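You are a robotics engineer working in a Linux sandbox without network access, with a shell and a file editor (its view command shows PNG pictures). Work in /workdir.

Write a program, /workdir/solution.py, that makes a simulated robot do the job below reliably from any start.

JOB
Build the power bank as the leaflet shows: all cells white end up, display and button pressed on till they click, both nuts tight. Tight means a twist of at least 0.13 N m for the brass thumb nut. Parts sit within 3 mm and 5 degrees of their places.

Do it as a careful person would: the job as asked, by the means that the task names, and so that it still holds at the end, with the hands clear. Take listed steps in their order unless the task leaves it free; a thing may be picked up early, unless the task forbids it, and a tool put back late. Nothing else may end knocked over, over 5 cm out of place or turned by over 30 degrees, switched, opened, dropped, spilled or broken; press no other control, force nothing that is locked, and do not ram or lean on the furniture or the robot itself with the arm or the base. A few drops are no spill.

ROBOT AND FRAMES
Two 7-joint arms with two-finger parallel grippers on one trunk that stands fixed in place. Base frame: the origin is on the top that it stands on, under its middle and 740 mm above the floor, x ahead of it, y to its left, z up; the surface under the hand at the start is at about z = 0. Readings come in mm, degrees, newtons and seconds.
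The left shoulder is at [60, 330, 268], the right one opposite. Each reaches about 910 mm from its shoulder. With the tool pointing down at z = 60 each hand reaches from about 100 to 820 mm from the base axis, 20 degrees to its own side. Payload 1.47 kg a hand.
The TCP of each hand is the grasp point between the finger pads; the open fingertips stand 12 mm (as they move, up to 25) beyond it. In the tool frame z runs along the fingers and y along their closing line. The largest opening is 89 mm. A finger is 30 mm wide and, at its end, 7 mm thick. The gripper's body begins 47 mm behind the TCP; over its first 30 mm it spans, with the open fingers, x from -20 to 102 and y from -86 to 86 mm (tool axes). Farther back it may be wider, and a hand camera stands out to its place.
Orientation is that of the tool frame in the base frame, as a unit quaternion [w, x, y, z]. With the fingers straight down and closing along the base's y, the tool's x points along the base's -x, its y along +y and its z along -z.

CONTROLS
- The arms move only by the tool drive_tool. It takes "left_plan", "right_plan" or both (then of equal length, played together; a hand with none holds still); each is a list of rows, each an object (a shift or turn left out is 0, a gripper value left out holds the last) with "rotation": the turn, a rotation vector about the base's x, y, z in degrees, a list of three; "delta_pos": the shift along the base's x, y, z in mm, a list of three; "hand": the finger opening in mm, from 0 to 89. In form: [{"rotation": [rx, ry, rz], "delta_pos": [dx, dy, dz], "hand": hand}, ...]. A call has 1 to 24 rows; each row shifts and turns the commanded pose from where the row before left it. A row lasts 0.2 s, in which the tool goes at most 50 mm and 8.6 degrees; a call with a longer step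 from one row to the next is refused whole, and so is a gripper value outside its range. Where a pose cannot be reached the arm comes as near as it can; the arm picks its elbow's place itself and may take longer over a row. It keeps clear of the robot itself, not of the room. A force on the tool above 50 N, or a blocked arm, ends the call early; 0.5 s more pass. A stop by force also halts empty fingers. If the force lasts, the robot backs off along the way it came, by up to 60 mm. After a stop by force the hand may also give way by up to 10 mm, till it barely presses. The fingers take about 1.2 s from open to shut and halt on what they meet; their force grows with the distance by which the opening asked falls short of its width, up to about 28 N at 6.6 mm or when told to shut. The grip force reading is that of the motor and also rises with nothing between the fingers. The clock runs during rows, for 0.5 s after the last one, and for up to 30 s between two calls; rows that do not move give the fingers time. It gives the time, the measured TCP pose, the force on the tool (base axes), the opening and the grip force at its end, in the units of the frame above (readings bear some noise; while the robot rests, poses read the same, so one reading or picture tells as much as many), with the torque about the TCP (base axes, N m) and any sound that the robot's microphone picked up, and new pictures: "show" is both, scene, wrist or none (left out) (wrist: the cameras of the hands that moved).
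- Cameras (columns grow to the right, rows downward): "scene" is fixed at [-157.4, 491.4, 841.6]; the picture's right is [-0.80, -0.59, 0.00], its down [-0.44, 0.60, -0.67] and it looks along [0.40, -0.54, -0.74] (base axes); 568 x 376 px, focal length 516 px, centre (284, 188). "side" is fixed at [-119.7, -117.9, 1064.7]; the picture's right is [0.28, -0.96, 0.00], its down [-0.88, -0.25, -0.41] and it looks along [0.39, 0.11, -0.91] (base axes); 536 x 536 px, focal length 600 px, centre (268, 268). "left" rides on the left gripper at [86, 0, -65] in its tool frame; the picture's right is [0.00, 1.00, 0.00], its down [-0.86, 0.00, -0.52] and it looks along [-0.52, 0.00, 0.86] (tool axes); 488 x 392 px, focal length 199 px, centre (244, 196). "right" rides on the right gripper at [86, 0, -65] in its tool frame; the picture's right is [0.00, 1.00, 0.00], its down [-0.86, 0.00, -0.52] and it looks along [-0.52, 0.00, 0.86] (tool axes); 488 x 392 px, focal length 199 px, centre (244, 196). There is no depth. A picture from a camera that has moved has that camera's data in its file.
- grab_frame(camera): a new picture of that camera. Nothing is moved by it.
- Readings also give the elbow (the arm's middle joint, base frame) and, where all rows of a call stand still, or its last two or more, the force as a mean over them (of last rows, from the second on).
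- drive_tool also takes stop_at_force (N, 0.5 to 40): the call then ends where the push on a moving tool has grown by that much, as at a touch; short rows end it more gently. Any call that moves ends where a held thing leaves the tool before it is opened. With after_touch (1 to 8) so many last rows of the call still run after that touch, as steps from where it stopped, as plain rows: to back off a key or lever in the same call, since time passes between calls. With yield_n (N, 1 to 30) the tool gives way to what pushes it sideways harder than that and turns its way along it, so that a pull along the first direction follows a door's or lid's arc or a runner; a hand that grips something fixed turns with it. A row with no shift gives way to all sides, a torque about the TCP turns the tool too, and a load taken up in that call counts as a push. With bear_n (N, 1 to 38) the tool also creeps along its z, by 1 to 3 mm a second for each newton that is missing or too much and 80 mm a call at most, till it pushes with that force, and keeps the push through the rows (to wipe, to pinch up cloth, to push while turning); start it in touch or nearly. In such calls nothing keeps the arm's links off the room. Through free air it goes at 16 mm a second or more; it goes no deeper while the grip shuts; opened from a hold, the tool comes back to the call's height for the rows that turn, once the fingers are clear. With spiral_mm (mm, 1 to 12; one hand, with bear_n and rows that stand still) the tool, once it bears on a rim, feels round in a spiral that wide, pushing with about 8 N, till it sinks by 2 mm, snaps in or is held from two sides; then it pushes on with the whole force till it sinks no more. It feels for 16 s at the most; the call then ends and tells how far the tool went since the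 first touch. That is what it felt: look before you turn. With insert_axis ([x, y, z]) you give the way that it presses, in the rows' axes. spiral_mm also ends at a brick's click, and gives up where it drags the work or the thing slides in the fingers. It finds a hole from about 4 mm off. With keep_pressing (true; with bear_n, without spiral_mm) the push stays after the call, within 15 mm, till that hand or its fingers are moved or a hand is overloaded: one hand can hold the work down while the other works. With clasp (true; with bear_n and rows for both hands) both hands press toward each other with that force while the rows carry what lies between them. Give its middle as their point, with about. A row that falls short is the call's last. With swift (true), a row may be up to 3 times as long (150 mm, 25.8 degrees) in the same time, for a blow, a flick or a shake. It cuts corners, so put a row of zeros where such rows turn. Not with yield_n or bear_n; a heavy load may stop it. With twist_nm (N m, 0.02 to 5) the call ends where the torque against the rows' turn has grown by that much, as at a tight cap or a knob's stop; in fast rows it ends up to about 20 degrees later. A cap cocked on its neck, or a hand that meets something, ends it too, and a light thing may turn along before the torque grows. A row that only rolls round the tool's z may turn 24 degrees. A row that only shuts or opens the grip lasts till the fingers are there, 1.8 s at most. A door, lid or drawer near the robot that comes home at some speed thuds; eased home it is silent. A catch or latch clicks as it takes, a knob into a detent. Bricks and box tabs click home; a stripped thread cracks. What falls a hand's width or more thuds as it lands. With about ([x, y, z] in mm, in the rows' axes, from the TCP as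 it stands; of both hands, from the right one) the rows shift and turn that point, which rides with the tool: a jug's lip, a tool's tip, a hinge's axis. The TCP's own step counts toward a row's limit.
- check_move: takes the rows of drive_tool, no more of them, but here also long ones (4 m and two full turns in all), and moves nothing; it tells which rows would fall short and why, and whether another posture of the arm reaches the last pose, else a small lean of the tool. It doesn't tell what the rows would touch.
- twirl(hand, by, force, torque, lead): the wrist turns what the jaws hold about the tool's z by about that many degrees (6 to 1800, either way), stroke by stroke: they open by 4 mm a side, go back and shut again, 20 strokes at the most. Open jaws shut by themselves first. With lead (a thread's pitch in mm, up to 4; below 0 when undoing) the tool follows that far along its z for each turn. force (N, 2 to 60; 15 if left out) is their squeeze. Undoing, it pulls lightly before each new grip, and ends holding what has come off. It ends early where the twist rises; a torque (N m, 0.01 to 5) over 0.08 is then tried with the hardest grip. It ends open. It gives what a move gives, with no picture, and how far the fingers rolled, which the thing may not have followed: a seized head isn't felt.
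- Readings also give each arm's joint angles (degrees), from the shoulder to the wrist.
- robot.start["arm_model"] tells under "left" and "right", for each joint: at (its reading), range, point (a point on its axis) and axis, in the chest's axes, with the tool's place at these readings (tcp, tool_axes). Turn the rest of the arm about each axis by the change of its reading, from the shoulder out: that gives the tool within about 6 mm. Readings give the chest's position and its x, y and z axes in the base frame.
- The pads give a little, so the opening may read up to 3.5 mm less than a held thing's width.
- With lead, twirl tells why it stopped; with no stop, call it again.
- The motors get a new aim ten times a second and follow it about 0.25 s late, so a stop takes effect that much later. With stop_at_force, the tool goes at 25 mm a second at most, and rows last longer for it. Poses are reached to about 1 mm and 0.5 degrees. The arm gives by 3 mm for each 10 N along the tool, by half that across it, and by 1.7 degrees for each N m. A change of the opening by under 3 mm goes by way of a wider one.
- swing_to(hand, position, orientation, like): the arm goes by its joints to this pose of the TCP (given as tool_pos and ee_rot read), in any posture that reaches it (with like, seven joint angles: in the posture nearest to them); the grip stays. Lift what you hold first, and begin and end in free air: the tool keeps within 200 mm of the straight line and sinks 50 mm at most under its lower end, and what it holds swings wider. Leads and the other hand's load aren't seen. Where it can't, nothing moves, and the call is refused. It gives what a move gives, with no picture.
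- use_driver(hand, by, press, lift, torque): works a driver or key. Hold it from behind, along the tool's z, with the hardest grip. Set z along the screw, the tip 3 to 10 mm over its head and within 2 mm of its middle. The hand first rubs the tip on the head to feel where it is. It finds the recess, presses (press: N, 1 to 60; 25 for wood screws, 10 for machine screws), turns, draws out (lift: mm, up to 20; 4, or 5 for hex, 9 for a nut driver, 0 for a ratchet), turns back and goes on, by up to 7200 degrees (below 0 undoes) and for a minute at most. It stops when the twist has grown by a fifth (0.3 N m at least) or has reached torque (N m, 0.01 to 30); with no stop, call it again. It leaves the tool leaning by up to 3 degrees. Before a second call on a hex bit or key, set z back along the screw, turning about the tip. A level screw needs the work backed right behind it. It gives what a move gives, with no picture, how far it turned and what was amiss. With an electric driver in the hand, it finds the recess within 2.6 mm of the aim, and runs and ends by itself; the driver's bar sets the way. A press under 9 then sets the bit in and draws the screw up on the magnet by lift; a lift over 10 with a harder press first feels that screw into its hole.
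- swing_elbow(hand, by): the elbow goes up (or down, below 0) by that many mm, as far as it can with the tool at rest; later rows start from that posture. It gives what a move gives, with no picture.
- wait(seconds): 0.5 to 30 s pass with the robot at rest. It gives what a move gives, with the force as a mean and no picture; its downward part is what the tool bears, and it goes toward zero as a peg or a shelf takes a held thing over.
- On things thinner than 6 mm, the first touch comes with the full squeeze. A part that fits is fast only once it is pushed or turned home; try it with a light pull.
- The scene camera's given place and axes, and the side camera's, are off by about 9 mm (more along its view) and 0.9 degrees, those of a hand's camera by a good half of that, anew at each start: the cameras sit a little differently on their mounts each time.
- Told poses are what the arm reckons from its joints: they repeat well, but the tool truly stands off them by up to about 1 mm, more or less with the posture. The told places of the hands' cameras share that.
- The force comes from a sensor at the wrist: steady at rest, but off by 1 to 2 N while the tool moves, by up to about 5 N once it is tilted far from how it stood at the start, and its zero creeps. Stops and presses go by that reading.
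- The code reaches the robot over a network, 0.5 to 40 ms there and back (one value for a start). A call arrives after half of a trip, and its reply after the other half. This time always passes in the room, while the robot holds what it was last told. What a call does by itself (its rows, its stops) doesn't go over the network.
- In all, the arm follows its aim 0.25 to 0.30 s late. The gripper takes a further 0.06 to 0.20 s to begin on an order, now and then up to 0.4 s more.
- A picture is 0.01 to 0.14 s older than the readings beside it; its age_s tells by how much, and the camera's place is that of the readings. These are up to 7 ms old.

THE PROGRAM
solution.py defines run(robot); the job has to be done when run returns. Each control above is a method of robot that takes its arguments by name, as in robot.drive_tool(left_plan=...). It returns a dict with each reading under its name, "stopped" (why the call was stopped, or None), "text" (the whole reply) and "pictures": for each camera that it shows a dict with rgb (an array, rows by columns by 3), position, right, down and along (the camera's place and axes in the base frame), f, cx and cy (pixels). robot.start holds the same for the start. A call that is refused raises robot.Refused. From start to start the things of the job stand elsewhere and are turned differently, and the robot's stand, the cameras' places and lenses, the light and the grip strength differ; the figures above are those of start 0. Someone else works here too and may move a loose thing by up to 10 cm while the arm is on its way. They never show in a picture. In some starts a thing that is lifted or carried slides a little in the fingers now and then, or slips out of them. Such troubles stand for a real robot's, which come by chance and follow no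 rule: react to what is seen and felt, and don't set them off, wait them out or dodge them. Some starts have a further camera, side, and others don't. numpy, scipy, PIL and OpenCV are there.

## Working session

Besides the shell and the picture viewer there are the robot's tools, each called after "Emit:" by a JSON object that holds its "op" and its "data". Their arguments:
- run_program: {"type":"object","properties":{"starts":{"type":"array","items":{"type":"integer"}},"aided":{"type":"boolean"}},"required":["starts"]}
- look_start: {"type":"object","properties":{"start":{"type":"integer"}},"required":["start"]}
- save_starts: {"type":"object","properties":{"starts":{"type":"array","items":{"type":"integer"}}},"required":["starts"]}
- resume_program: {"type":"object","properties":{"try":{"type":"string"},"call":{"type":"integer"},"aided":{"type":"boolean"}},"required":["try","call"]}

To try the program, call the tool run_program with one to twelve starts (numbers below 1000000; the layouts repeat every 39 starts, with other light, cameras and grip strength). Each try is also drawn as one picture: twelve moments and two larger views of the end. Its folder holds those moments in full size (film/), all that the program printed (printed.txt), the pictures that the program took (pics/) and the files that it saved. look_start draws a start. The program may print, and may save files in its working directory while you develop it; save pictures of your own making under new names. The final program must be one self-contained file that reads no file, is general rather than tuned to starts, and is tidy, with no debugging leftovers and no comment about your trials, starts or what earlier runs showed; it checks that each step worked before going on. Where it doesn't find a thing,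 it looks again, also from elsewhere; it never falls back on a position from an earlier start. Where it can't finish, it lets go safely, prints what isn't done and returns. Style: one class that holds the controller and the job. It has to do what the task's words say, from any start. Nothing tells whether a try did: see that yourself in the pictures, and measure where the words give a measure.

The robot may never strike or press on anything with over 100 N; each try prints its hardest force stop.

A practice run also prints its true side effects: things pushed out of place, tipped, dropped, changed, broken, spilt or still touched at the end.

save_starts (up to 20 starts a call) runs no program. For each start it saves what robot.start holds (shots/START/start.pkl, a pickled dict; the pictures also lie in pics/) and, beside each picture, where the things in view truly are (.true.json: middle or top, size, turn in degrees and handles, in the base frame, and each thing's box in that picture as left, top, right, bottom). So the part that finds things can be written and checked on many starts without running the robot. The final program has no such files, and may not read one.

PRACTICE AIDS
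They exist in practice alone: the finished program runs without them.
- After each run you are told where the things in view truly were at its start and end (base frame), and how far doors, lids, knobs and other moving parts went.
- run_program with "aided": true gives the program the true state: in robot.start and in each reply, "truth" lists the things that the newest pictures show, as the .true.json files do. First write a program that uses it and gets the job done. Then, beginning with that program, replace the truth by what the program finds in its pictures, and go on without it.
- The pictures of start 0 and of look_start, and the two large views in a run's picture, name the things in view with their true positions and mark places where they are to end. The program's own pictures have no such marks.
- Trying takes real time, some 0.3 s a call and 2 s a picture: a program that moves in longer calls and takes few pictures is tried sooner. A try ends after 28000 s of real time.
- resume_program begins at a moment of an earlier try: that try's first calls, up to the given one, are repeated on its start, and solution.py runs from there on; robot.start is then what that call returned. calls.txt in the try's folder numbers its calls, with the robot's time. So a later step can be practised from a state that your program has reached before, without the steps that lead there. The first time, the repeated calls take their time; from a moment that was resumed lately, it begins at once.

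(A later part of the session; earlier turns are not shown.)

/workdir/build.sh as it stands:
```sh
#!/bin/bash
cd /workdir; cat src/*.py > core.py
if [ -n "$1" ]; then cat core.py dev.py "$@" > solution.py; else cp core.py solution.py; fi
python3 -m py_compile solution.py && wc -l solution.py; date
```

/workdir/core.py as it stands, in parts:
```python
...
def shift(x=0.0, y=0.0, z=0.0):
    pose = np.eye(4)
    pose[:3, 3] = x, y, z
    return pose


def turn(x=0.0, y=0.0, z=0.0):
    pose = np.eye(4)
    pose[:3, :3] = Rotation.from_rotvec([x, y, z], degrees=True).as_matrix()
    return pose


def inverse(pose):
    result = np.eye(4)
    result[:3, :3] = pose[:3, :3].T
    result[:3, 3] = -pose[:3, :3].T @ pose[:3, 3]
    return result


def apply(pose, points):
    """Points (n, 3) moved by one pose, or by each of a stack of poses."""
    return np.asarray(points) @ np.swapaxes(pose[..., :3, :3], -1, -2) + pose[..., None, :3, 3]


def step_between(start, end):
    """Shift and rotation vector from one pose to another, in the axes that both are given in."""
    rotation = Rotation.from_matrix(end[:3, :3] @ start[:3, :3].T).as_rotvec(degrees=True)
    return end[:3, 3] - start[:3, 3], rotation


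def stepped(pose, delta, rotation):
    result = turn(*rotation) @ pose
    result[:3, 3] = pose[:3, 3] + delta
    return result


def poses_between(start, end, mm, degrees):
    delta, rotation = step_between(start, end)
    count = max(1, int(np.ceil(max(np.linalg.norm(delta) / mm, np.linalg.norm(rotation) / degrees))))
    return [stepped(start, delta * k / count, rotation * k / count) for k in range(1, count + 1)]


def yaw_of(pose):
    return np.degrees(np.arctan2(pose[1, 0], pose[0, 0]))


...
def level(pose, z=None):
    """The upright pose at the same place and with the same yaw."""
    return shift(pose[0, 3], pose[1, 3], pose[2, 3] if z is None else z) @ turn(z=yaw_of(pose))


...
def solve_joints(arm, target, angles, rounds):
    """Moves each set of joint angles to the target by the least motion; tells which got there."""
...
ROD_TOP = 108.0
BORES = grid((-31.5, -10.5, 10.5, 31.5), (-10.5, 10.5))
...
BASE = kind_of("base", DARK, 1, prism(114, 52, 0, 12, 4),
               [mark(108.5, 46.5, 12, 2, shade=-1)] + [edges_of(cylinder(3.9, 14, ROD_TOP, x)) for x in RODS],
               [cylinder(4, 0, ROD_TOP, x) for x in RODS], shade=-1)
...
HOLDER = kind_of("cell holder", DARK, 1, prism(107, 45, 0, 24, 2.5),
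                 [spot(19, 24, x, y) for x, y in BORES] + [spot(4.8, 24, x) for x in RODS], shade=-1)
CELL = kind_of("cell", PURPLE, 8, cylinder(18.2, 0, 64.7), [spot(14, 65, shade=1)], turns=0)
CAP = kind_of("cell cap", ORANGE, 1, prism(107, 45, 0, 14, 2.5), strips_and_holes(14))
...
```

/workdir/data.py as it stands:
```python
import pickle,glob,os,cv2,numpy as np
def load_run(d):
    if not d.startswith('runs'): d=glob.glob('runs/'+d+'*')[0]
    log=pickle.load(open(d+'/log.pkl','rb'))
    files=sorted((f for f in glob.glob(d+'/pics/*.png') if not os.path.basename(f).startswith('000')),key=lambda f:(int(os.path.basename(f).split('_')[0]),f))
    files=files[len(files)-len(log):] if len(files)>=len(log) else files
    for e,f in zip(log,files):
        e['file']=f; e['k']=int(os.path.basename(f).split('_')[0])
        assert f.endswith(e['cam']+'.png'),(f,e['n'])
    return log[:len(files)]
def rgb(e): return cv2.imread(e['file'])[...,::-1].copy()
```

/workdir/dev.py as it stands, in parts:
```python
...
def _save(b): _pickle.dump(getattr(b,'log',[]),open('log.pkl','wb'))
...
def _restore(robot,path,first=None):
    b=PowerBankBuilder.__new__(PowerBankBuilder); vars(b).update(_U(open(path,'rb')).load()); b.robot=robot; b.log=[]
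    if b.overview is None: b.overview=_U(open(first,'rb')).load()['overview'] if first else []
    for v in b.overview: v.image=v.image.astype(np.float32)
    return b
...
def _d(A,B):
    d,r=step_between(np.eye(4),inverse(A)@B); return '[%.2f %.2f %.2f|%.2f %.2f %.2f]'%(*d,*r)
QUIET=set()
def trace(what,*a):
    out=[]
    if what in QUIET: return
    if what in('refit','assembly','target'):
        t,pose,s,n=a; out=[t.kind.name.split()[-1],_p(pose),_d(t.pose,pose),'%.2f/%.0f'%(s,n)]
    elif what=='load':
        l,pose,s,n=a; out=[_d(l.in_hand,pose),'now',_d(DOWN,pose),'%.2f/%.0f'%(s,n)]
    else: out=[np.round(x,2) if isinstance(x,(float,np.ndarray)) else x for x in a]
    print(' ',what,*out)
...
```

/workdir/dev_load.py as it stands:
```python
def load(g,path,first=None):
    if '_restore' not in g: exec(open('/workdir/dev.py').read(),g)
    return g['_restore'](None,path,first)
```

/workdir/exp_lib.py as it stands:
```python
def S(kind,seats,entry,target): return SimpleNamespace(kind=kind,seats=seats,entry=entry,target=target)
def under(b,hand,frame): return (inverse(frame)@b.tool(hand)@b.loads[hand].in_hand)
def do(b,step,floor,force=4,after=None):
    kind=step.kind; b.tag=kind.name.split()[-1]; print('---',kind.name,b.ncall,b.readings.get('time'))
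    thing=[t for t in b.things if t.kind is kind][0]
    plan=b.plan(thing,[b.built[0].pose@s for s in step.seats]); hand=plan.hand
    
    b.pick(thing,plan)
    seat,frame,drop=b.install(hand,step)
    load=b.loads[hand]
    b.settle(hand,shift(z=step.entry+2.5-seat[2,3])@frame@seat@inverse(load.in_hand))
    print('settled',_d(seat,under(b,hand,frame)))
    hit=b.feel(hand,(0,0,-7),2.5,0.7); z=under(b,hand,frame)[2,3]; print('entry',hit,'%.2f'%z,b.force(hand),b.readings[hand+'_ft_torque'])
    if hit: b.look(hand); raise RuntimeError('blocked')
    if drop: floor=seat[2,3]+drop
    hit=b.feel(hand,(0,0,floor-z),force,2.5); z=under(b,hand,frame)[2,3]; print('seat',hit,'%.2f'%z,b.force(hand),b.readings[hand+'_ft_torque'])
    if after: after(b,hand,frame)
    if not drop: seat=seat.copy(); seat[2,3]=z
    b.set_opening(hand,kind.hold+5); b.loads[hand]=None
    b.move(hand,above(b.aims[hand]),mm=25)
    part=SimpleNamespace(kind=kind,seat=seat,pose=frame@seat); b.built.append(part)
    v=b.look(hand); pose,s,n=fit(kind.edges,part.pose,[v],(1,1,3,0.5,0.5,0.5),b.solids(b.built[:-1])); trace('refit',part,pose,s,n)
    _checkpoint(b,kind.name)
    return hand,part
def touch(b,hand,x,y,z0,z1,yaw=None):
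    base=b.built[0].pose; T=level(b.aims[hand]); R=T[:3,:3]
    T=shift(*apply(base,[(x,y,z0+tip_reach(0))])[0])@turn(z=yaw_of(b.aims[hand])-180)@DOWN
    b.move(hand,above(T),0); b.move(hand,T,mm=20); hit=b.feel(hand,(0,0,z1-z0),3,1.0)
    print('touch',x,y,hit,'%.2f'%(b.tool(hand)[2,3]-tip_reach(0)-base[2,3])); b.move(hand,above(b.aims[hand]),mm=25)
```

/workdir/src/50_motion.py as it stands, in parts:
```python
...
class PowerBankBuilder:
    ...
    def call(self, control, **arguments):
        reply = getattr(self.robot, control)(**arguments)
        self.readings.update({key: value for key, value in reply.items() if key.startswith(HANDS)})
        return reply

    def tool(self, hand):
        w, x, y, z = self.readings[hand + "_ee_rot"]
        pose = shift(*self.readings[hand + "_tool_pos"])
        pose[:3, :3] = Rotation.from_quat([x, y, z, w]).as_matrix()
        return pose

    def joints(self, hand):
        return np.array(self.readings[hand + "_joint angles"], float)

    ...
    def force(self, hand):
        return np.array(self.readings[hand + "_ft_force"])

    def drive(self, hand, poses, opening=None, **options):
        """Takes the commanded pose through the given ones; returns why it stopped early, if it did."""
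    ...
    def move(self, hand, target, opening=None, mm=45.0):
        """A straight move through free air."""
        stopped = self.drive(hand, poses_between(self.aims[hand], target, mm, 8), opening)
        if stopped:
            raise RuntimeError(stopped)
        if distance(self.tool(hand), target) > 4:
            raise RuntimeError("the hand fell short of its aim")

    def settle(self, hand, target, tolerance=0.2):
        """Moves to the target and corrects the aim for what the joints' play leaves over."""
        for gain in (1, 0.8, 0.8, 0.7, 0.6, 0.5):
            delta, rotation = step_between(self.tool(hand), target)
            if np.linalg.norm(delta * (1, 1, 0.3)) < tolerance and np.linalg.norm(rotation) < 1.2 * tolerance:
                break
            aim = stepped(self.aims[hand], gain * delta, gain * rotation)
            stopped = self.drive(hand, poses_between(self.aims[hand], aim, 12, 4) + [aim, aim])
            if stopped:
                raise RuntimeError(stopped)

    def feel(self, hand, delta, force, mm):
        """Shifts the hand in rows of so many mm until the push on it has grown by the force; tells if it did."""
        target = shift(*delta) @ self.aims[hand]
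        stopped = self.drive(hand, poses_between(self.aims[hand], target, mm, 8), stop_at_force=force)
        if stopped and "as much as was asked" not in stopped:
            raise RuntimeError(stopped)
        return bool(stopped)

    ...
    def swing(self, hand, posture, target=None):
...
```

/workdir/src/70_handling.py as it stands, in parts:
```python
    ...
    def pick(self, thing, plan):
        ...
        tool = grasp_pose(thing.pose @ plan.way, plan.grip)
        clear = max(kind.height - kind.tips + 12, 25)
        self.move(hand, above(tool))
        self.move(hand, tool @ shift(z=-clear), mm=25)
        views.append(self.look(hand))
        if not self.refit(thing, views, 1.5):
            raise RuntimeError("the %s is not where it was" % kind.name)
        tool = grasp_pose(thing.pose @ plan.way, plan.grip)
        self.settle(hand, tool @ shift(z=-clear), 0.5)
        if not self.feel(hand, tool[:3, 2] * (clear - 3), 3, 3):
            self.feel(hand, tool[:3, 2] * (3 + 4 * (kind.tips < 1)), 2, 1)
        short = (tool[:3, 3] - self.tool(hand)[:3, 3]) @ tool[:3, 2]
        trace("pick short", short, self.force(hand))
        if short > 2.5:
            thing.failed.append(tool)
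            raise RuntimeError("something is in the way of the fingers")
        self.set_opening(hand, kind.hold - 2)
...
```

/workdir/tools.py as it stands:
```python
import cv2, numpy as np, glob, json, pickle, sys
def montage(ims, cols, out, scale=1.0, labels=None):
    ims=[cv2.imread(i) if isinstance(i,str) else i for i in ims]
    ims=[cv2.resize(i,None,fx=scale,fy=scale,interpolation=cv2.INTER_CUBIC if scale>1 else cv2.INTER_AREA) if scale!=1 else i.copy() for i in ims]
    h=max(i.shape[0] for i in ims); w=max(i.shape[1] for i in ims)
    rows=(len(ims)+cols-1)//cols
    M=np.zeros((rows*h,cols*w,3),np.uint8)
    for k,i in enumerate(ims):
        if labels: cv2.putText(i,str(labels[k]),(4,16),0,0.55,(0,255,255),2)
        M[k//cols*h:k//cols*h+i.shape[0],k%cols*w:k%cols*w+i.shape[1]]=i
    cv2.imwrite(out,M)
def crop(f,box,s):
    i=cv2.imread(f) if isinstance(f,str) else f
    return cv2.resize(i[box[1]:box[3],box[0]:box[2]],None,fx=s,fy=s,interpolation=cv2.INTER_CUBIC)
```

Emit:
{"op": "resume_program", "data": {"try": "014_start5", "call": 140}}

```text
start 5: the program crashed; ended at 456 s after 185 calls; force stops 0; side effects: pb cell3 is still touched; picture: runs/017_start5/film.png
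truly, at the start (base frame, mm): power bank base middle [174.0, -24.0, 54.0], turned 170.0 degrees; green contact plate middle [171.0, -143.0, 8.0], turned -119.0 degrees; black cell holder middle [333.0, -146.0, 12.0], turned -64.0 degrees; purple cell middle [317.0, 315.0, 33.0], turned -166.0 degrees; purple cell middle [255.0, 217.0, 33.0], turned -43.0 degrees; purple cell middle [255.0, 167.0, 33.0], turned 4.0 degrees; purple cell middle [335.0, -24.0, 33.0], turned -143.0 degrees; purple cell middle [98.0, 127.0, 33.0], turned 57.0 degrees; purple cell middle [205.0, 217.0, 33.0], turned 145.0 degrees; purple cell middle [205.0, 167.0, 33.0], turned -168.0 degrees; purple cell middle [205.0, 117.0, 33.0], turned -121.0 degrees; orange cell cap middle [331.0, -353.0, 7.0], turned -153.0 degrees; white spacer middle [436.0, -153.0, 5.0], turned -25.0 degrees; white spacer middle [384.0, -60.0, 5.0], turned 11.0 degrees; blue control board middle [306.0, 187.0, 11.0], turned -92.0 degrees; silver case middle [411.0, 34.0, 40.0], turned 80.0 degrees
truly, at the end (base frame, mm): power bank base middle [174.0, -23.0, 54.0], turned 170.0 degrees; green contact plate middle [174.0, -23.0, 5.0], turned -10.0 degrees; black cell holder middle [173.0, -24.0, 20.0], turned -10.0 degrees; purple cell middle [206.0, -18.0, 40.0], turned 111.0 degrees; purple cell middle [185.0, -15.0, 40.0], turned -2.0 degrees; purple cell middle [202.0, -39.0, 40.0], turned 34.0 degrees; purple cell middle [164.0, -12.0, 63.0], turned -126.0 degrees; purple cell middle [182.0, -36.0, 40.0], turned 58.0 degrees; purple cell middle [205.0, 217.0, 33.0], turned 145.0 degrees; purple cell middle [205.0, 167.0, 33.0], turned -168.0 degrees; purple cell middle [205.0, 117.0, 33.0], turned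 -121.0 degrees; orange cell cap middle [331.0, -353.0, 7.0], turned -153.0 degrees; white spacer middle [436.0, -153.0, 5.0], turned -25.0 degrees; white spacer middle [384.0, -60.0, 5.0], turned 11.0 degrees; blue control board middle [306.0, 187.0, 11.0], turned -92.0 degrees; silver case middle [411.0, 34.0, 40.0], turned 80.0 degrees
.7 -15.4 7.4 y34.9 t0.1) [-0.12 -0.34 -0.79|-0.08 -0.00 -0.01] 0.58/58
== checkpoint cell call 254 t 376.2
--- cell 254 376.2
  refit cell (97.7 126.7 -0.2 y0.7 t0.0) [0.32 0.06 -0.04|0.00 0.00 -0.00] 0.54/77
  refit cell (97.8 126.8 -0.5 y0.7 t0.0) [0.12 0.05 -0.28|0.00 0.00 -0.00] 0.60/170
  pick short -0.47 [-0.3  0.   0.2]
  width 18.3 [-0.4 -0.1  0.2]
  assembly base (173.4 -23.5 -0.2 y169.7 t0.0) [0.12 0.11 -0.18|-0.00 -0.00 -0.19] 0.43/511
  target base (173.3 -23.7 -0.2 y169.8 t0.0) [0.08 0.16 0.03|-0.00 0.00 0.04] 0.52/214
  load [0.53 -0.27 -0.25|-0.30 0.10 -0.00] now [0.50 -0.27 -76.88|-0.32 -0.02 -0.06] 0.51/85
  assembly base (173.5 -23.5 -0.3 y169.9 t0.0) [-0.08 -0.00 -0.12|-0.00 -0.00 0.14] 0.47/1003
  target base (173.3 -23.7 -0.1 y169.9 t0.0) [0.13 0.16 0.25|-0.00 -0.00 0.03] 0.56/433
settled [0.46 0.12 26.37|-0.26 0.32 -0.04]
entry False 27.87 [-0.3  0.1 -0.4] [0.01, -0.06, 0.01]
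seat False 21.97 [-0.3  0.2 -0.4] [0.0, -0.06, 0.01]
  refit cell (181.6 -36.1 8.1 y19.9 t0.0) [-0.28 -0.19 0.14|0.01 -0.05 -0.00] 0.62/58
== checkpoint cell call 292 t 419.8
--- cell 292 419.8
  refit cell (335.4 -24.0 0.1 y3.1 t0.0) [0.33 -0.16 -0.06|0.00 0.00 -0.00] 0.54/77
  refit cell (335.6 -24.0 -0.1 y3.1 t0.0) [0.25 -0.09 -0.13|0.00 0.00 -0.00] 0.53/169
  pick short -0.33 [-0.7 -0.1  0. ]
  width 18.0 [-0.5  0.1  0.2]
  assembly base (173.4 -23.6 -0.5 y169.9 t0.0) [0.03 0.05 -0.16|-0.00 0.00 0.04] 0.37/553
  target base (173.2 -23.7 -0.4 y169.9 t0.0) [0.17 0.18 0.03|-0.00 0.00 -0.00] 0.33/228
  load [0.58 -0.50 -0.49|-0.23 -0.25 -0.00] now [0.38 -0.50 -77.45|-0.46 -0.25 0.04] 0.48/84
  assembly base (173.4 -23.7 -0.5 y170.0 t0.0) [-0.02 0.13 -0.06|-0.00 0.00 0.05] 0.42/1070
  target base (173.2 -23.9 -0.4 y169.9 t0.0) [0.21 0.19 0.11|-0.00 0.00 -0.03] 0.38/410
settled [-0.86 -0.52 27.26|0.10 0.24 0.39]
entry True 29.56 [-0.3 -0.1 -0.7] [0.01, -0.06, 0.02]
Traceback (most recent call last):
  File "solution.py", line 1316, in run
    for x,y in BORES: hand,part=do(b,S(CELL,[shift(x,y,8)],32,HOLDER),0)
                                ~~^^^^^^^^^^^^^^^^^^^^^^^^^^^^^^^^^^^^^^
  File "solution.py", line 1297, in do
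    if hit: b.look(hand); raise RuntimeError('blocked')
                          ^^^^^^^^^^^^^^^^^^^^^^^^^^^^^
RuntimeError: blocked
```

```bash
cd /workdir && grep -E "settled|entry" runs/017_start5/printed.txt; cat > exp_b.py <<'E'
def run(robot):
    b=_restore(robot,'/workdir/runs/017_start5/state_0292.pkl'); hand='right'
    try:
        H=shift(z=-15)@b.aims[hand]; b.move(hand,H); b.call('wait',seconds=1); J0=b.joints(hand); print(J0)
        def st(d,r=(0,0,0),n=1):
            for k in range(n):
                aim=stepped(b.aims[hand],np.array(d,float),np.array(r,float)); b.drive(hand,[aim]); T1=b.tool(hand); b.call('wait',seconds=0.6)
                e,q=step_between(H,b.aims[hand]); d1,r1=step_between(H,T1); d2,r2=step_between(H,b.tool(hand))
                print('aim',e,'%.1f'%q[2],'| end',d1,'| rest',d2,r2,'|',b.joints(hand)-J0)
        st((0,0,0)); st((0.3,0,0),n=6); st((-0.3,0,0),n=6); st((0,0.3,0),n=5); st((0,-0.3,0),n=5); st((0,0,-1),n=4); st((0,0,1),n=4); st((0,0,0),(0,0,0.2),n=4); st((0,0,0),(0,0,-0.2),n=5)
    finally: _save(b)
E
./build.sh exp_lib.py exp_b.py
```

```text
settled [0.48 -0.93 27.03|-0.31 -0.09 -0.01]
entry False 27.43 [-0.7 -0.3 -0.3] [0.04, -0.11, 0.02]
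settled [0.19 0.23 26.78|0.17 -0.19 -0.02]
entry False 27.28 [-0.6  0.  -0.6] [0.0, -0.1, 0.01]
settled [-0.43 -0.51 26.69|-0.08 0.09 0.08]
entry False 27.39 [-0.6  0.1 -0.4] [-0.02, -0.1, 0.01]
settled [0.46 0.12 26.37|-0.26 0.32 -0.04]
entry False 27.87 [-0.3  0.1 -0.4] [0.01, -0.06, 0.01]
settled [-0.86 -0.52 27.26|0.10 0.24 0.39]
entry True 29.56 [-0.3 -0.1 -0.7] [0.01, -0.06, 0.02]
1323 solution.py
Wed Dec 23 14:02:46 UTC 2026
```

Emit:
{"op": "resume_program", "data": {"try": "017_start5", "call": 292}}

```text
start 5: the program ran to its end; ended at 497 s after 82 calls; force stops 0; side effects: none; picture: runs/018_start5/film.png
truly, at the start (base frame, mm): power bank base middle [174.0, -24.0, 54.0], turned 170.0 degrees; green contact plate middle [171.0, -143.0, 8.0], turned -119.0 degrees; black cell holder middle [333.0, -146.0, 12.0], turned -64.0 degrees; purple cell middle [317.0, 315.0, 33.0], turned -166.0 degrees; purple cell middle [255.0, 217.0, 33.0], turned -43.0 degrees; purple cell middle [255.0, 167.0, 33.0], turned 4.0 degrees; purple cell middle [335.0, -24.0, 33.0], turned -143.0 degrees; purple cell middle [98.0, 127.0, 33.0], turned 57.0 degrees; purple cell middle [205.0, 217.0, 33.0], turned 145.0 degrees; purple cell middle [205.0, 167.0, 33.0], turned -168.0 degrees; purple cell middle [205.0, 117.0, 33.0], turned -121.0 degrees; orange cell cap middle [331.0, -353.0, 7.0], turned -153.0 degrees; white spacer middle [436.0, -153.0, 5.0], turned -25.0 degrees; white spacer middle [384.0, -60.0, 5.0], turned 11.0 degrees; blue control board middle [306.0, 187.0, 11.0], turned -92.0 degrees; silver case middle [411.0, 34.0, 40.0], turned 80.0 degrees
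truly, at the end (base frame, mm): power bank base middle [174.0, -23.0, 54.0], turned 170.0 degrees; green contact plate middle [174.0, -23.0, 6.0], turned -10.0 degrees; black cell holder middle [173.0, -24.0, 20.0], turned -10.0 degrees; purple cell middle [206.0, -18.0, 40.0], turned 111.0 degrees; purple cell middle [185.0, -15.0, 40.0], turned -2.0 degrees; purple cell middle [203.0, -39.0, 40.0], turned 34.0 degrees; purple cell middle [335.0, -24.0, 33.0], turned -143.0 degrees; purple cell middle [182.0, -36.0, 40.0], turned 58.0 degrees; purple cell middle [205.0, 217.0, 33.0], turned 145.0 degrees; purple cell middle [205.0, 167.0, 33.0], turned -168.0 degrees; purple cell middle [205.0, 117.0, 33.0], turned -121.0 degrees; orange cell cap middle [331.0, -353.0, 7.0], turned -153.0 degrees; white spacer middle [436.0, -153.0, 5.0], turned -25.0 degrees; white spacer middle [384.0, -60.0, 5.0], turned 11.0 degrees; blue control board middle [306.0, 187.0, 11.0], turned -92.0 degrees; silver case middle [411.0, 34.0, 40.0], turned 80.0 degrees
 0. ] 0.0 | end [-0.07  0.24  0.1 ] | rest [0.03 0.24 0.1 ] [-0.02  0.07 -0.07] | [ 0.1  0.1 -0.1  0.  -0.1 -0.1  0.1]
aim [0. 0. 0.] 0.0 | end [-0.07  0.24  0.1 ] | rest [-0.07  0.24  0.1 ] [-0.02  0.07 -0.07] | [ 0.1  0.1 -0.1  0.  -0.1 -0.1  0.1]
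aim [ 0.  0. -1.] 0.0 | end [-0.37 -0.06 -1.2 ] | rest [-0.27  0.04 -1.  ] [-0.02  0.07 -0.07] | [ 0.1  0.3  0.   0.1 -0.1 -0.3  0.1]
aim [ 0.  0. -2.] 0.0 | end [-0.37  0.04 -2.1 ] | rest [-0.27  0.14 -1.9 ] [-0.02  0.07 -0.07] | [ 0.   0.4  0.1  0.2  0.  -0.6  0.2]
aim [ 0.  0. -3.] 0.0 | end [-0.27 -0.06 -3.  ] | rest [-0.27  0.04 -2.9 ] [-0.02  0.07 -0.07] | [ 0.   0.6  0.2  0.3  0.  -0.8  0.2]
aim [ 0.  0. -4.] 0.0 | end [-0.17  0.04 -4.1 ] | rest [-0.17  0.04 -4.  ] [-0.02  0.07 -0.07] | [ 0.   0.8  0.2  0.3  0.  -1.   0.2]
aim [ 0.  0. -3.] 0.0 | end [-0.17  0.14 -2.9 ] | rest [-0.17  0.14 -3.  ] [-0.02  0.07 -0.07] | [ 0.1  0.6  0.1  0.3 -0.1 -0.8  0.2]
aim [ 0.  0. -2.] 0.0 | end [-0.17  0.04 -1.9 ] | rest [-0.27  0.04 -2.  ] [-0.02  0.07 -0.07] | [ 0.1  0.5  0.   0.2 -0.1 -0.6  0.2]
aim [ 0.  0. -1.] 0.0 | end [-0.17  0.14 -1.1 ] | rest [-0.27  0.14 -1.2 ] [-0.02  0.07 -0.07] | [ 0.1  0.3 -0.1  0.1 -0.1 -0.4  0.2]
aim [0. 0. 0.] 0.0 | end [-0.07  0.54  0.  ] | rest [-0.17  0.44 -0.2 ] [-0.02  0.07 -0.07] | [ 0.2  0.2 -0.2  0.  -0.1 -0.2  0.2]
aim [0. 0. 0.] 0.2 | end [-0.17  0.44 -0.2 ] | rest [-0.17  0.44 -0.2 ] [-0.13  0.05  0.4 ] | [ 0.3  0.3 -0.3  0.  -0.2 -0.2 -0.2]
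aim [0. 0. 0.] 0.4 | end [-0.17  0.44 -0.2 ] | rest [-0.17  0.44 -0.2 ] [-0.13  0.05  0.4 ] | [ 0.3  0.3 -0.3  0.  -0.2 -0.2 -0.2]
aim [0. 0. 0.] 0.6 | end [-0.17  0.44 -0.2 ] | rest [-0.17  0.44 -0.2 ] [-0.13  0.05  0.4 ] | [ 0.3  0.3 -0.3  0.  -0.2 -0.2 -0.2]
aim [0. 0. 0.] 0.8 | end [-0.17  0.44 -0.2 ] | rest [-0.17  0.44 -0.2 ] [-0.13  0.05  0.87] | [ 0.4  0.3 -0.4  0.  -0.3 -0.3 -0.6]
aim [0. 0. 0.] 0.6 | end [-0.17  0.44 -0.2 ] | rest [-0.17  0.44 -0.2 ] [-0.13  0.05  0.87] | [ 0.4  0.3 -0.4  0.  -0.3 -0.3 -0.6]
aim [0. 0. 0.] 0.4 | end [-0.17  0.44 -0.3 ] | rest [-0.17  0.44 -0.3 ] [-0.13  0.05  0.4 ] | [ 0.3  0.3 -0.3  0.  -0.3 -0.2 -0.2]
aim [0. 0. 0.] 0.2 | end [-0.17  0.44 -0.3 ] | rest [-0.17  0.44 -0.3 ] [-0.13  0.05  0.4 ] | [ 0.3  0.3 -0.3  0.  -0.3 -0.2 -0.2]
aim [0. 0. 0.] -0.0 | end [-0.07  0.14  0.8 ] | rest [-0.17  0.04  0.6 ] [-0.13  0.05 -0.07] | [ 0.3  0.1 -0.3  0.  -0.2  0.   0.2]
aim [0. 0. 0.] -0.2 | end [-0.17  0.04  0.6 ] | rest [-0.17  0.04  0.6 ] [-0.13  0.05 -0.07] | [ 0.3  0.1 -0.3  0.  -0.2  0.   0.2]
```

```bash
cd /workdir && cat runs/018_start5/printed.txt | sed 's/  */ /g' | head -22
```

```text
[ 24.2 -29.5 43.6 153.7 25.9 51.7 -152.9]
aim [0. 0. 0.] 0.0 | end [-0.17 0.04 0.3 ] | rest [-0.17 0.04 0.3 ] [-0.02 0.07 -0.07] | [0. 0. 0. 0. 0. 0. 0.]
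aim [0.3 0. 0. ] 0.0 | end [-0.17 0.04 0.3 ] | rest [-0.17 0.04 0.3 ] [-0.02 0.07 -0.07] | [0. 0. 0. 0. 0. 0. 0.]
aim [0.6 0. 0. ] 0.0 | end [-0.17 0.04 0.3 ] | rest [-0.17 0.04 0.3 ] [-0.02 0.07 -0.07] | [0. 0. 0. 0. 0. 0. 0.]
aim [0.9 0. 0. ] 0.0 | end [ 1.13 -0.46 0.3 ] | rest [ 1.03 -0.46 0.3 ] [-0.02 0.07 -0.07] | [-0.1 0.1 -0.2 0. -0.1 0. -0.1]
aim [1.2 0. 0. ] 0.0 | end [ 1.03 -0.46 0.3 ] | rest [ 1.03 -0.46 0.3 ] [-0.02 0.07 -0.07] | [-0.1 0.1 -0.2 0. -0.1 0. -0.1]
aim [1.5 0. 0. ] 0.0 | end [ 1.03 -0.46 0.3 ] | rest [ 1.03 -0.46 0.3 ] [-0.02 0.07 -0.07] | [-0.1 0.1 -0.2 0. -0.1 0. -0.1]
aim [1.8 0. 0. ] 0.0 | end [2.03 0.14 0.2 ] | rest [2.03 0.14 0.3 ] [-0.02 0.07 -0.07] | [-0.3 0.3 -0.1 -0.1 -0.2 -0.1 -0.1]
aim [1.5 0. 0. ] 0.0 | end [ 0.83 -0.26 0.1 ] | rest [ 0.83 -0.26 0.1 ] [-0.02 0.07 -0.07] | [-0.1 0.2 -0.2 0. -0.1 -0.1 -0.1]
aim [1.2 0. 0. ] 0.0 | end [ 0.83 -0.26 0.1 ] | rest [ 0.83 -0.26 0.1 ] [-0.02 0.07 -0.07] | [-0.1 0.2 -0.2 0. -0.1 -0.1 -0.1]
aim [0.9 0. 0. ] 0.0 | end [ 0.83 -0.26 0.1 ] | rest [ 0.83 -0.26 0.1 ] [-0.02 0.07 -0.07] | [-0.1 0.2 -0.2 0. -0.1 -0.1 -0.1]
aim [0.6 0. 0. ] 0.0 | end [ 0.83 -0.26 0.1 ] | rest [ 0.83 -0.26 0.1 ] [-0.02 0.07 -0.07] | [-0.1 0.2 -0.2 0. -0.1 -0.1 -0.1]
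aim [0.3 0. 0. ] 0.0 | end [-0.07 0.04 0.3 ] | rest [-0.07 0.04 0.3 ] [-0.02 0.07 -0.07] | [ 0. 0.1 -0.1 0. 0. 0. 0.1]
aim [0. 0. 0.] 0.0 | end [-0.07 0.04 0.3 ] | rest [-0.07 0.04 0.3 ] [-0.02 0.07 -0.07] | [ 0. 0.1 -0.1 0. 0. 0. 0.1]
aim [0. 0.3 0. ] 0.0 | end [-0.07 0.04 0.3 ] | rest [-0.07 0.04 0.3 ] [-0.02 0.07 -0.07] | [ 0. 0.1 -0.1 0. 0. 0. 0.1]
aim [0. 0.6 0. ] 0.0 | end [-0.07 0.04 0.3 ] | rest [-0.07 0.04 0.3 ] [-0.02 0.07 -0.07] | [ 0. 0.1 -0.1 0. 0. 0. 0.1]
aim [0. 0.9 0. ] 0.0 | end [-0.07 0.04 0.3 ] | rest [-0.07 0.04 0.3 ] [-0.02 0.07 -0.07] | [ 0. 0.1 -0.1 0. 0. 0. 0.1]
aim [0. 1.2 0. ] 0.0 | end [-0.77 1.04 0.3 ] | rest [-0.77 0.94 0.3 ] [-0.02 0.07 -0.07] | [ 0. 0.2 0.1 -0.1 0. -0.1 0.2]
aim [0. 1.5 0. ] 0.0 | end [0.43 1.44 0. ] | rest [0.43 1.44 0.1 ] [-0.02 0.07 -0.07] | [-0.1 0.4 0.1 -0.2 -0.2 -0.2 0.2]
aim [0. 1.2 0. ] 0.0 | end [0.43 1.44 0.1 ] | rest [0.43 1.44 0.1 ] [-0.02 0.07 -0.07] | [-0.1 0.4 0.1 -0.2 -0.2 -0.2 0.2]
aim [0. 0.9 0. ] 0.0 | end [-0.57 1.24 0.2 ] | rest [-0.57 1.14 0.1 ] [-0.02 0.07 -0.07] | [ 0. 0.3 0. -0.1 -0.1 -0.1 0.2]
aim [0. 0.6 0. ] 0.0 | end [-0.07 0.24 0.1 ] | rest [-0.07 0.34 0.1 ] [-0.02 0.07 -0.07] | [ 0.1 0.1 -0.1 0. -0.1 -0.1 0.1]
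```

```bash
cd /workdir && cat > exp_b.py <<'E'
def run(robot):
    b=_restore(robot,'/workdir/runs/017_start5/state_0292.pkl'); hand='right'; rec=[]
    try:
        H=shift(z=10)@b.aims[hand]; b.move(hand,H); b.call('wait',seconds=1)
        def st(tag,d,r=(0,0,0),n=1,**o):
            for k in range(n):
                aim=stepped(b.aims[hand],np.array(d,float),np.array(r,float)); b.drive(hand,[aim,aim],**o)
                rec.append((tag,b.aims[hand].copy(),b.tool(hand),b.joints(hand)))
        st('x',(0.2,0,0),n=30); st('y',(0,0.2,0),n=30); st('z',(0,0,0.2),n=25)
        st('rx',(0,0,0),(0.1,0,0),n=14); st('ry',(0,0,0),(0,0.1,0),n=14); st('rz',(0,0,0),(0,0,0.1),n=14)
        b.move(hand,shift(150,-150,20)@H@turn(z=50)); b.call('wait',seconds=1)
        st('x2',(0.2,0,0),n=25); st('y2',(0,0.2,0),n=25); st('xf',(0.2,0,0),n=16,stop_at_force=10)
    finally: _pickle.dump(rec,open('rec.pkl','wb'))
E
./build.sh exp_lib.py exp_b.py
```

```text
1325 solution.py
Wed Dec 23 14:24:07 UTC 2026
```

Emit:
{"op": "resume_program", "data": {"try": "017_start5", "call": 292}}

```text
start 5: the program ran to its end; ended at 611 s after 197 calls; force stops 0; side effects: none; picture: runs/019_start5/film.png
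truly, at the start (base frame, mm): power bank base middle [174.0, -24.0, 54.0], turned 170.0 degrees; green contact plate middle [171.0, -143.0, 8.0], turned -119.0 degrees; black cell holder middle [333.0, -146.0, 12.0], turned -64.0 degrees; purple cell middle [317.0, 315.0, 33.0], turned -166.0 degrees; purple cell middle [255.0, 217.0, 33.0], turned -43.0 degrees; purple cell middle [255.0, 167.0, 33.0], turned 4.0 degrees; purple cell middle [335.0, -24.0, 33.0], turned -143.0 degrees; purple cell middle [98.0, 127.0, 33.0], turned 57.0 degrees; purple cell middle [205.0, 217.0, 33.0], turned 145.0 degrees; purple cell middle [205.0, 167.0, 33.0], turned -168.0 degrees; purple cell middle [205.0, 117.0, 33.0], turned -121.0 degrees; orange cell cap middle [331.0, -353.0, 7.0], turned -153.0 degrees; white spacer middle [436.0, -153.0, 5.0], turned -25.0 degrees; white spacer middle [384.0, -60.0, 5.0], turned 11.0 degrees; blue control board middle [306.0, 187.0, 11.0], turned -92.0 degrees; silver case middle [411.0, 34.0, 40.0], turned 80.0 degrees
truly, at the end (base frame, mm): power bank base middle [174.0, -23.0, 54.0], turned 170.0 degrees; green contact plate middle [174.0, -23.0, 6.0], turned -10.0 degrees; black cell holder middle [173.0, -24.0, 20.0], turned -10.0 degrees; purple cell middle [206.0, -18.0, 40.0], turned 111.0 degrees; purple cell middle [185.0, -15.0, 40.0], turned -2.0 degrees; purple cell middle [203.0, -39.0, 40.0], turned 34.0 degrees; purple cell middle [335.0, -24.0, 33.0], turned -143.0 degrees; purple cell middle [182.0, -36.0, 40.0], turned 58.0 degrees; purple cell middle [205.0, 217.0, 33.0], turned 145.0 degrees; purple cell middle [205.0, 167.0, 33.0], turned -168.0 degrees; purple cell middle [205.0, 117.0, 33.0], turned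 -121.0 degrees; orange cell cap middle [331.0, -353.0, 7.0], turned -153.0 degrees; white spacer middle [436.0, -153.0, 5.0], turned -25.0 degrees; white spacer middle [384.0, -60.0, 5.0], turned 11.0 degrees; blue control board middle [306.0, 187.0, 11.0], turned -92.0 degrees; silver case middle [411.0, 34.0, 40.0], turned 80.0 degrees
```

```bash
cd /workdir && cat > t5.py <<'E'
from vd import *
rec=pickle.load(open('runs/019_start5/rec.pkl','rb'))
last=None;prev=None
for tag,A,T,J in rec:
    if tag!=last: A0=A; print('--',tag,A[:3,3],'yaw %.1f'%yaw_of(A)); prev=None
    last=tag
    a,ar=step_between(A0,A); d,r=step_between(A0,T)
    if prev is None or np.abs(d-prev[0]).max()>0.15 or np.abs(r-prev[1]).max()>0.1:
        print('  aim %.1f'%max(np.abs(a).max(),np.abs(ar).max()),'at',d.round(1),r.round(2))
        prev=(d,r)
E
python3 t5.py | sed 's/  */ /g'
```

```text
-- x [182.07 -35.64 161. ] yaw -160.0
 aim 0.0 at [-0.5 -0.3 0.2] [-0.13 0.05 -0.07]
 aim 0.4 at [ 0.6 -0.1 0.1] [-0.13 0.05 -0.07]
 aim 1.4 at [ 1.6 -0.4 0.1] [-0.13 0.05 -0.07]
 aim 2.6 at [2.8 0.1 0. ] [-0.13 0.05 -0.07]
 aim 3.6 at [ 4. -0.4 0.2] [-0.13 0.05 -0.07]
 aim 4.8 at [5.1 0.1 0. ] [-0.13 0.05 -0.07]
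-- y [187.87 -35.44 161. ] yaw -160.0
 aim 0.0 at [ 0.1 0.1 -0.2] [-0.13 0.05 -0.07]
 aim 1.2 at [-0.5 1. 0. ] [-0.13 0.05 -0.07]
 aim 2.2 at [-0.1 2.5 -0.4] [-0.13 0.05 -0.07]
 aim 3.4 at [-0.4 3.4 -0.3] [-0.13 0.05 -0.07]
 aim 4.4 at [ 0. 4.7 -0.5] [-0.13 0.05 -0.07]
 aim 5.6 at [-0.4 5.6 -0.1] [-0.13 0.05 -0.07]
-- z [187.87 -29.64 161.2 ] yaw -160.0
 aim 0.0 at [-0.5 -0.1 0.7] [-0.11 -0.06 -0.07]
 aim 0.2 at [-0.5 -0.2 0.5] [-0.13 0.05 -0.07]
 aim 1.0 at [-0.4 -0.2 1.4] [-0.11 -0.06 -0.07]
 aim 1.2 at [-0.4 -0.3 1.3] [-0.13 0.05 -0.07]
 aim 2.0 at [-0.2 -0.2 2.5] [-0.11 -0.06 -0.07]
 aim 2.2 at [-0.3 -0.3 2.3] [-0.13 0.05 -0.07]
 aim 3.0 at [-0.4 -0.3 3.4] [-0.11 -0.06 -0.07]
 aim 3.2 at [-0.4 -0.3 3.3] [-0.13 0.05 -0.07]
 aim 4.0 at [-0.4 -0.1 4.3] [-0.13 0.05 -0.07]
 aim 4.8 at [-0.4 -0.1 5.2] [-0.11 -0.06 -0.07]
-- rx [187.87 -29.64 166. ] yaw -160.0
 aim 0.0 at [-0.5 -0.1 0.3] [-0.23 0.05 -0.07]
 aim 0.2 at [-0.4 -0.2 0.3] [ 0.31 0.26 -0.07]
 aim 0.7 at [-0.5 -0.4 0.2] [ 0.93 0.02 -0.08]
 aim 1.3 at [-0.4 -0.4 0.2] [ 1.37 0.22 -0.08]
-- ry [187.87 -29.64 166. ] yaw -160.0
 aim 0.0 at [-0.4 -0.4 0.2] [ 0.07 0.12 -0.07]
 aim 0.5 at [-0.3 -0.3 0.2] [-0.13 0.55 -0.07]
 aim 1.0 at [-0.2 -0.4 0.2] [-0.02 1.26 -0.06]
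-- rz [187.87 -29.64 166. ] yaw -159.9
 aim 0.0 at [-0.2 -0.5 0.1] [-0.02 -0.04 -0.16]
 aim 0.1 at [-0.2 -0.4 0.1] [ 0.1 -0.02 0.31]
 aim 0.2 at [-0.2 -0.4 0.1] [ 0.12 -0.13 0.31]
 aim 0.3 at [-0.2 -0.4 0.1] [ 0.1 -0.02 0.31]
 aim 0.6 at [-0.2 -0.4 0.1] [ 0.11 -0.03 0.78]
 aim 0.7 at [-0.2 -0.4 0.1] [ 0.13 -0.14 0.78]
 aim 1.1 at [-0.2 -0.4 0. ] [ 0. -0.05 1.37]
 aim 1.2 at [-0.2 -0.4 0. ] [ 0.14 -0.15 1.37]
-- x2 [ 332.07 -185.64 181. ] yaw 150.0
 aim 0.0 at [-0.1 0. -0.1] [-0.1 0.07 0.21]
 aim 0.6 at [ 1.4 -0.5 -0.2] [-0.1 0.07 0.21]
 aim 1.8 at [ 2. -0.1 -0.3] [-0.1 0.07 0.21]
 aim 2.8 at [ 3.5 -0.8 -0.1] [-0.1 0.07 0.21]
 aim 4.0 at [ 4.3 -0.3 -0.4] [-0.1 0.07 0.21]
-- y2 [ 336.87 -185.44 181. ] yaw 150.0
 aim 0.0 at [-0.6 -0.5 -0.4] [-0.1 0.07 0.21]
 aim 0.2 at [ 0.3 0.2 -0.3] [-0.1 0.07 0.21]
 aim 1.0 at [ 0. 1.1 -0.4] [-0.1 0.07 0.21]
 aim 2.2 at [-0.4 1.9 -0.2] [-0.1 0.07 0.21]
 aim 2.4 at [ 0.4 2.3 -0.4] [-0.1 0.07 0.21]
 aim 3.2 at [ 0. 3.3 -0.4] [-0.1 0.07 0.21]
 aim 4.4 at [-0.4 4.2 -0.6] [-0.1 0.07 0.21]
 aim 4.8 at [ 0.7 4.5 -0.7] [-0.1 0.07 0.21]
-- xf [ 337.07 -180.64 181. ] yaw 150.0
 aim 0.0 at [ 0.5 -0.4 -0.6] [-0.1 0.07 0.21]
 aim 1.0 at [ 1.2 0.3 -0.6] [-0.1 0.07 0.21]
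 aim 1.8 at [ 1.5 -0.7 -0.8] [-0.1 0.07 0.1 ]
 aim 2.0 at [ 2.6 -0.3 0.4] [-0.1 0.07 0.21]
```

```bash
cd /workdir && cat > exp_b.py <<'E'
def run(robot):
    b=_restore(robot,'/workdir/runs/017_start5/state_0292.pkl'); hand='right'
    try:
        H=shift(z=10)@b.aims[hand]; b.move(hand,H); b.call('wait',seconds=1)
        def rep(t,A):
            d,r=step_between(A,b.tool(hand)); print(t,'%.1f %.1f %.1f|%.1f %.1f %.1f'%(*d,*r),end='; ')
        for k in range(1,11):
            A=shift(0.2*k,0.13*k,0)@H@turn(z=0.1*k); t0=b.readings.get('time',0)
            b.swing(hand,solve_joints(b.arms[hand],A,b.joints(hand),4)[0][0],A); rep('sw',A); b.call('wait',seconds=0.5); rep('rest',A)
            if k%2==0:
                B=shift(z=-6)@A; b.drive(hand,poses_between(A,B,1,5)+[B]); rep('down',B)
            print('%.1fs'%(b.readings['time']-t0))
        for k in range(6):
            b.move(hand,shift(7.3*k+3,4.1*k,10)@H); b.move(hand,H); b.call('wait',seconds=0.5); rep('back',H)
        print()
        for z in range(0,50,10):
            B=shift(z=z)@H; b.move(hand,B); b.call('wait',seconds=0.5); rep('z%d'%z,B)
    finally: pass
E
./build.sh exp_lib.py exp_b.py
```

```text
1330 solution.py
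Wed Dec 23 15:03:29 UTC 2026
```

Emit:
{"op": "resume_program", "data": {"try": "017_start5", "call": 292}}

```text
start 5: the program ran to its end; ended at 475 s after 55 calls; force stops 0; side effects: none; picture: runs/020_start5/film.png
truly, at the start (base frame, mm): power bank base middle [174.0, -24.0, 54.0], turned 170.0 degrees; green contact plate middle [171.0, -143.0, 8.0], turned -119.0 degrees; black cell holder middle [333.0, -146.0, 12.0], turned -64.0 degrees; purple cell middle [317.0, 315.0, 33.0], turned -166.0 degrees; purple cell middle [255.0, 217.0, 33.0], turned -43.0 degrees; purple cell middle [255.0, 167.0, 33.0], turned 4.0 degrees; purple cell middle [335.0, -24.0, 33.0], turned -143.0 degrees; purple cell middle [98.0, 127.0, 33.0], turned 57.0 degrees; purple cell middle [205.0, 217.0, 33.0], turned 145.0 degrees; purple cell middle [205.0, 167.0, 33.0], turned -168.0 degrees; purple cell middle [205.0, 117.0, 33.0], turned -121.0 degrees; orange cell cap middle [331.0, -353.0, 7.0], turned -153.0 degrees; white spacer middle [436.0, -153.0, 5.0], turned -25.0 degrees; white spacer middle [384.0, -60.0, 5.0], turned 11.0 degrees; blue control board middle [306.0, 187.0, 11.0], turned -92.0 degrees; silver case middle [411.0, 34.0, 40.0], turned 80.0 degrees
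truly, at the end (base frame, mm): power bank base middle [174.0, -23.0, 54.0], turned 170.0 degrees; green contact plate middle [174.0, -23.0, 6.0], turned -10.0 degrees; black cell holder middle [173.0, -24.0, 20.0], turned -10.0 degrees; purple cell middle [206.0, -18.0, 40.0], turned 111.0 degrees; purple cell middle [185.0, -15.0, 40.0], turned -2.0 degrees; purple cell middle [203.0, -39.0, 40.0], turned 34.0 degrees; purple cell middle [335.0, -24.0, 33.0], turned -143.0 degrees; purple cell middle [182.0, -36.0, 40.0], turned 58.0 degrees; purple cell middle [205.0, 217.0, 33.0], turned 145.0 degrees; purple cell middle [205.0, 167.0, 33.0], turned -168.0 degrees; purple cell middle [205.0, 117.0, 33.0], turned -121.0 degrees; orange cell cap middle [331.0, -353.0, 7.0], turned -153.0 degrees; white spacer middle [436.0, -153.0, 5.0], turned -25.0 degrees; white spacer middle [384.0, -60.0, 5.0], turned 11.0 degrees; blue control board middle [306.0, 187.0, 11.0], turned -92.0 degrees; silver case middle [411.0, 34.0, 40.0], turned 80.0 degrees
sw -0.5 -0.5 0.3|-0.1 0.0 0.0; rest -0.5 -0.4 0.3|-0.1 0.0 0.0; 1.8s
sw 0.4 -0.2 0.3|-0.1 0.0 0.1; rest 0.3 -0.2 0.3|-0.1 0.0 0.1; down 0.4 -0.2 0.3|-0.1 0.0 0.1; 3.7s
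sw 0.1 -0.1 0.4|-0.1 -0.1 0.2; rest 0.0 -0.2 0.4|-0.1 0.0 0.2; 1.8s
sw -0.1 -0.4 0.4|-0.1 0.0 0.3; rest -0.1 -0.4 0.4|-0.1 0.0 0.3; down 0.2 -0.3 0.8|-0.1 0.0 0.3; 3.8s
sw 0.0 -0.1 0.0|-0.0 -0.0 -0.2; rest 0.0 -0.1 -0.2|-0.1 0.0 -0.2; 1.8s
sw -0.2 -0.3 0.0|-0.1 0.0 -0.1; rest -0.1 -0.1 0.1|-0.1 0.0 -0.1; down 0.0 0.1 0.1|-0.1 0.0 -0.1; 3.8s
sw -0.2 0.1 0.5|0.0 -0.0 0.0; rest -0.2 0.1 0.3|-0.1 0.0 0.0; 1.8s
sw -0.4 0.0 0.2|-0.1 0.0 0.1; rest -0.4 0.0 0.3|-0.1 0.0 0.1; down -0.2 0.2 0.2|-0.1 0.0 0.1; 3.8s
sw -0.3 -0.1 0.5|0.0 -0.0 0.2; rest -0.3 -0.1 0.4|-0.1 0.0 0.2; 1.8s
sw 0.2 0.3 0.2|0.0 -0.0 -0.1; rest 0.3 0.2 0.2|0.0 -0.0 -0.1; down 0.4 -0.2 0.3|-0.0 0.1 -0.1; 3.7s
back -0.4 -0.2 0.3|-0.1 0.0 -0.1; back 0.2 -0.2 0.0|-0.1 0.0 -0.1; back 0.7 -0.1 -0.1|-0.1 -0.1 -0.1; back 0.5 -0.5 -0.1|-0.1 0.0 -0.1; back 0.8 0.1 -0.1|-0.1 0.0 -0.1; back 0.4 -0.5 0.0|-0.1 0.0 -0.1; 
z0 0.4 -0.5 0.0|-0.1 0.0 -0.1; z10 -0.3 -0.2 -0.2|-0.1 0.0 -0.1; z20 -0.4 -0.1 -0.1|-0.1 0.0 -0.1; z30 -0.2 -0.4 0.1|-0.1 0.0 -0.1; z40 -0.1 -0.2 0.1|-0.1 0.0 -0.1;
```

```bash
cd /workdir && python3 - <<'E'
p='src/50_motion.py'; s=open(p).read()
a=s.index("    def settle("); z=s.index("    def feel(")
s=s[:a]+'''    def settle(self, hand, target, point):
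        """The arm stops up to a millimetre off. Comes down anew until a point of the tool is where it belongs."""
        aim = target
        for attempt in range(12):
            away = shift(*self.random.uniform((-1, -1, 5), (1, 1, 11))) @ aim
            stopped = self.drive(hand, poses_between(self.aims[hand], away, 15, 4) + [away, aim, aim, aim])
            if stopped:
                raise RuntimeError(stopped)
            miss = (apply(target, [point]) - apply(self.tool(hand), [point]))[0] * (1, 1, 0)
            trace("miss", miss[:2])
            if np.linalg.norm(miss) < 0.25 + 0.025 * attempt:
                return
            aim = shift(*(0.3 * miss)) @ aim

'''+s[z:]
open(p,'w').write(s)
p='src/70_handling.py'; s=open(p).read()
s=s.replace("self.settle(hand, tool @ shift(z=-clear), 0.5)","self.move(hand, tool @ shift(z=-clear))")
open(p,'w').write(s)
s=open('exp_lib.py').read()
s=s.replace("@inverse(load.in_hand))\n    print('settled'","@inverse(load.in_hand),load.in_hand[:3,3])\n    print('settled'")
s=s.replace("""print('entry',hit,'%.2f'%z,b.force(hand),b.readings[hand+'_ft_torque'])
""","""print('entry',hit,_d(level(seat,0),under(b,hand,frame)),b.force(hand))
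    if hit:
        hit=b.feel(hand,(0,0,step.entry-5-z),8,1); z=under(b,hand,frame)[2,3]; print('harder',hit,_d(level(seat,0),under(b,hand,frame)),b.force(hand))
""")
open('exp_lib.py','w').write(s)
s=open('dev.py').read()
s=s.replace("    if what in QUIET: return\n","    if what in QUIET: return\n    if what=='miss': print('(%.1f %.1f)'%tuple(a[0]),end=''); return\n")
open('dev.py','w').write(s)
E
cat > exp_a.py <<'E'
def run(robot):
    b=_restore(robot,'/workdir/runs/017_start5/state_0292.pkl'); QUIET.update(['refit','assembly','pick short'])
    try:
        for x,y in BORES[4:]: hand,part=do(b,S(CELL,[shift(x,y,8)],32,HOLDER),0)
        touch(b,hand,10.5,10.5,85,60)
        do(b,S(CAP,[shift(z=62)],ROD_TOP,BASE),50)
    finally: _save(b)
E
./build.sh exp_lib.py exp_a.py
```

```text
1325 solution.py
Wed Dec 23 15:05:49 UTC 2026
```

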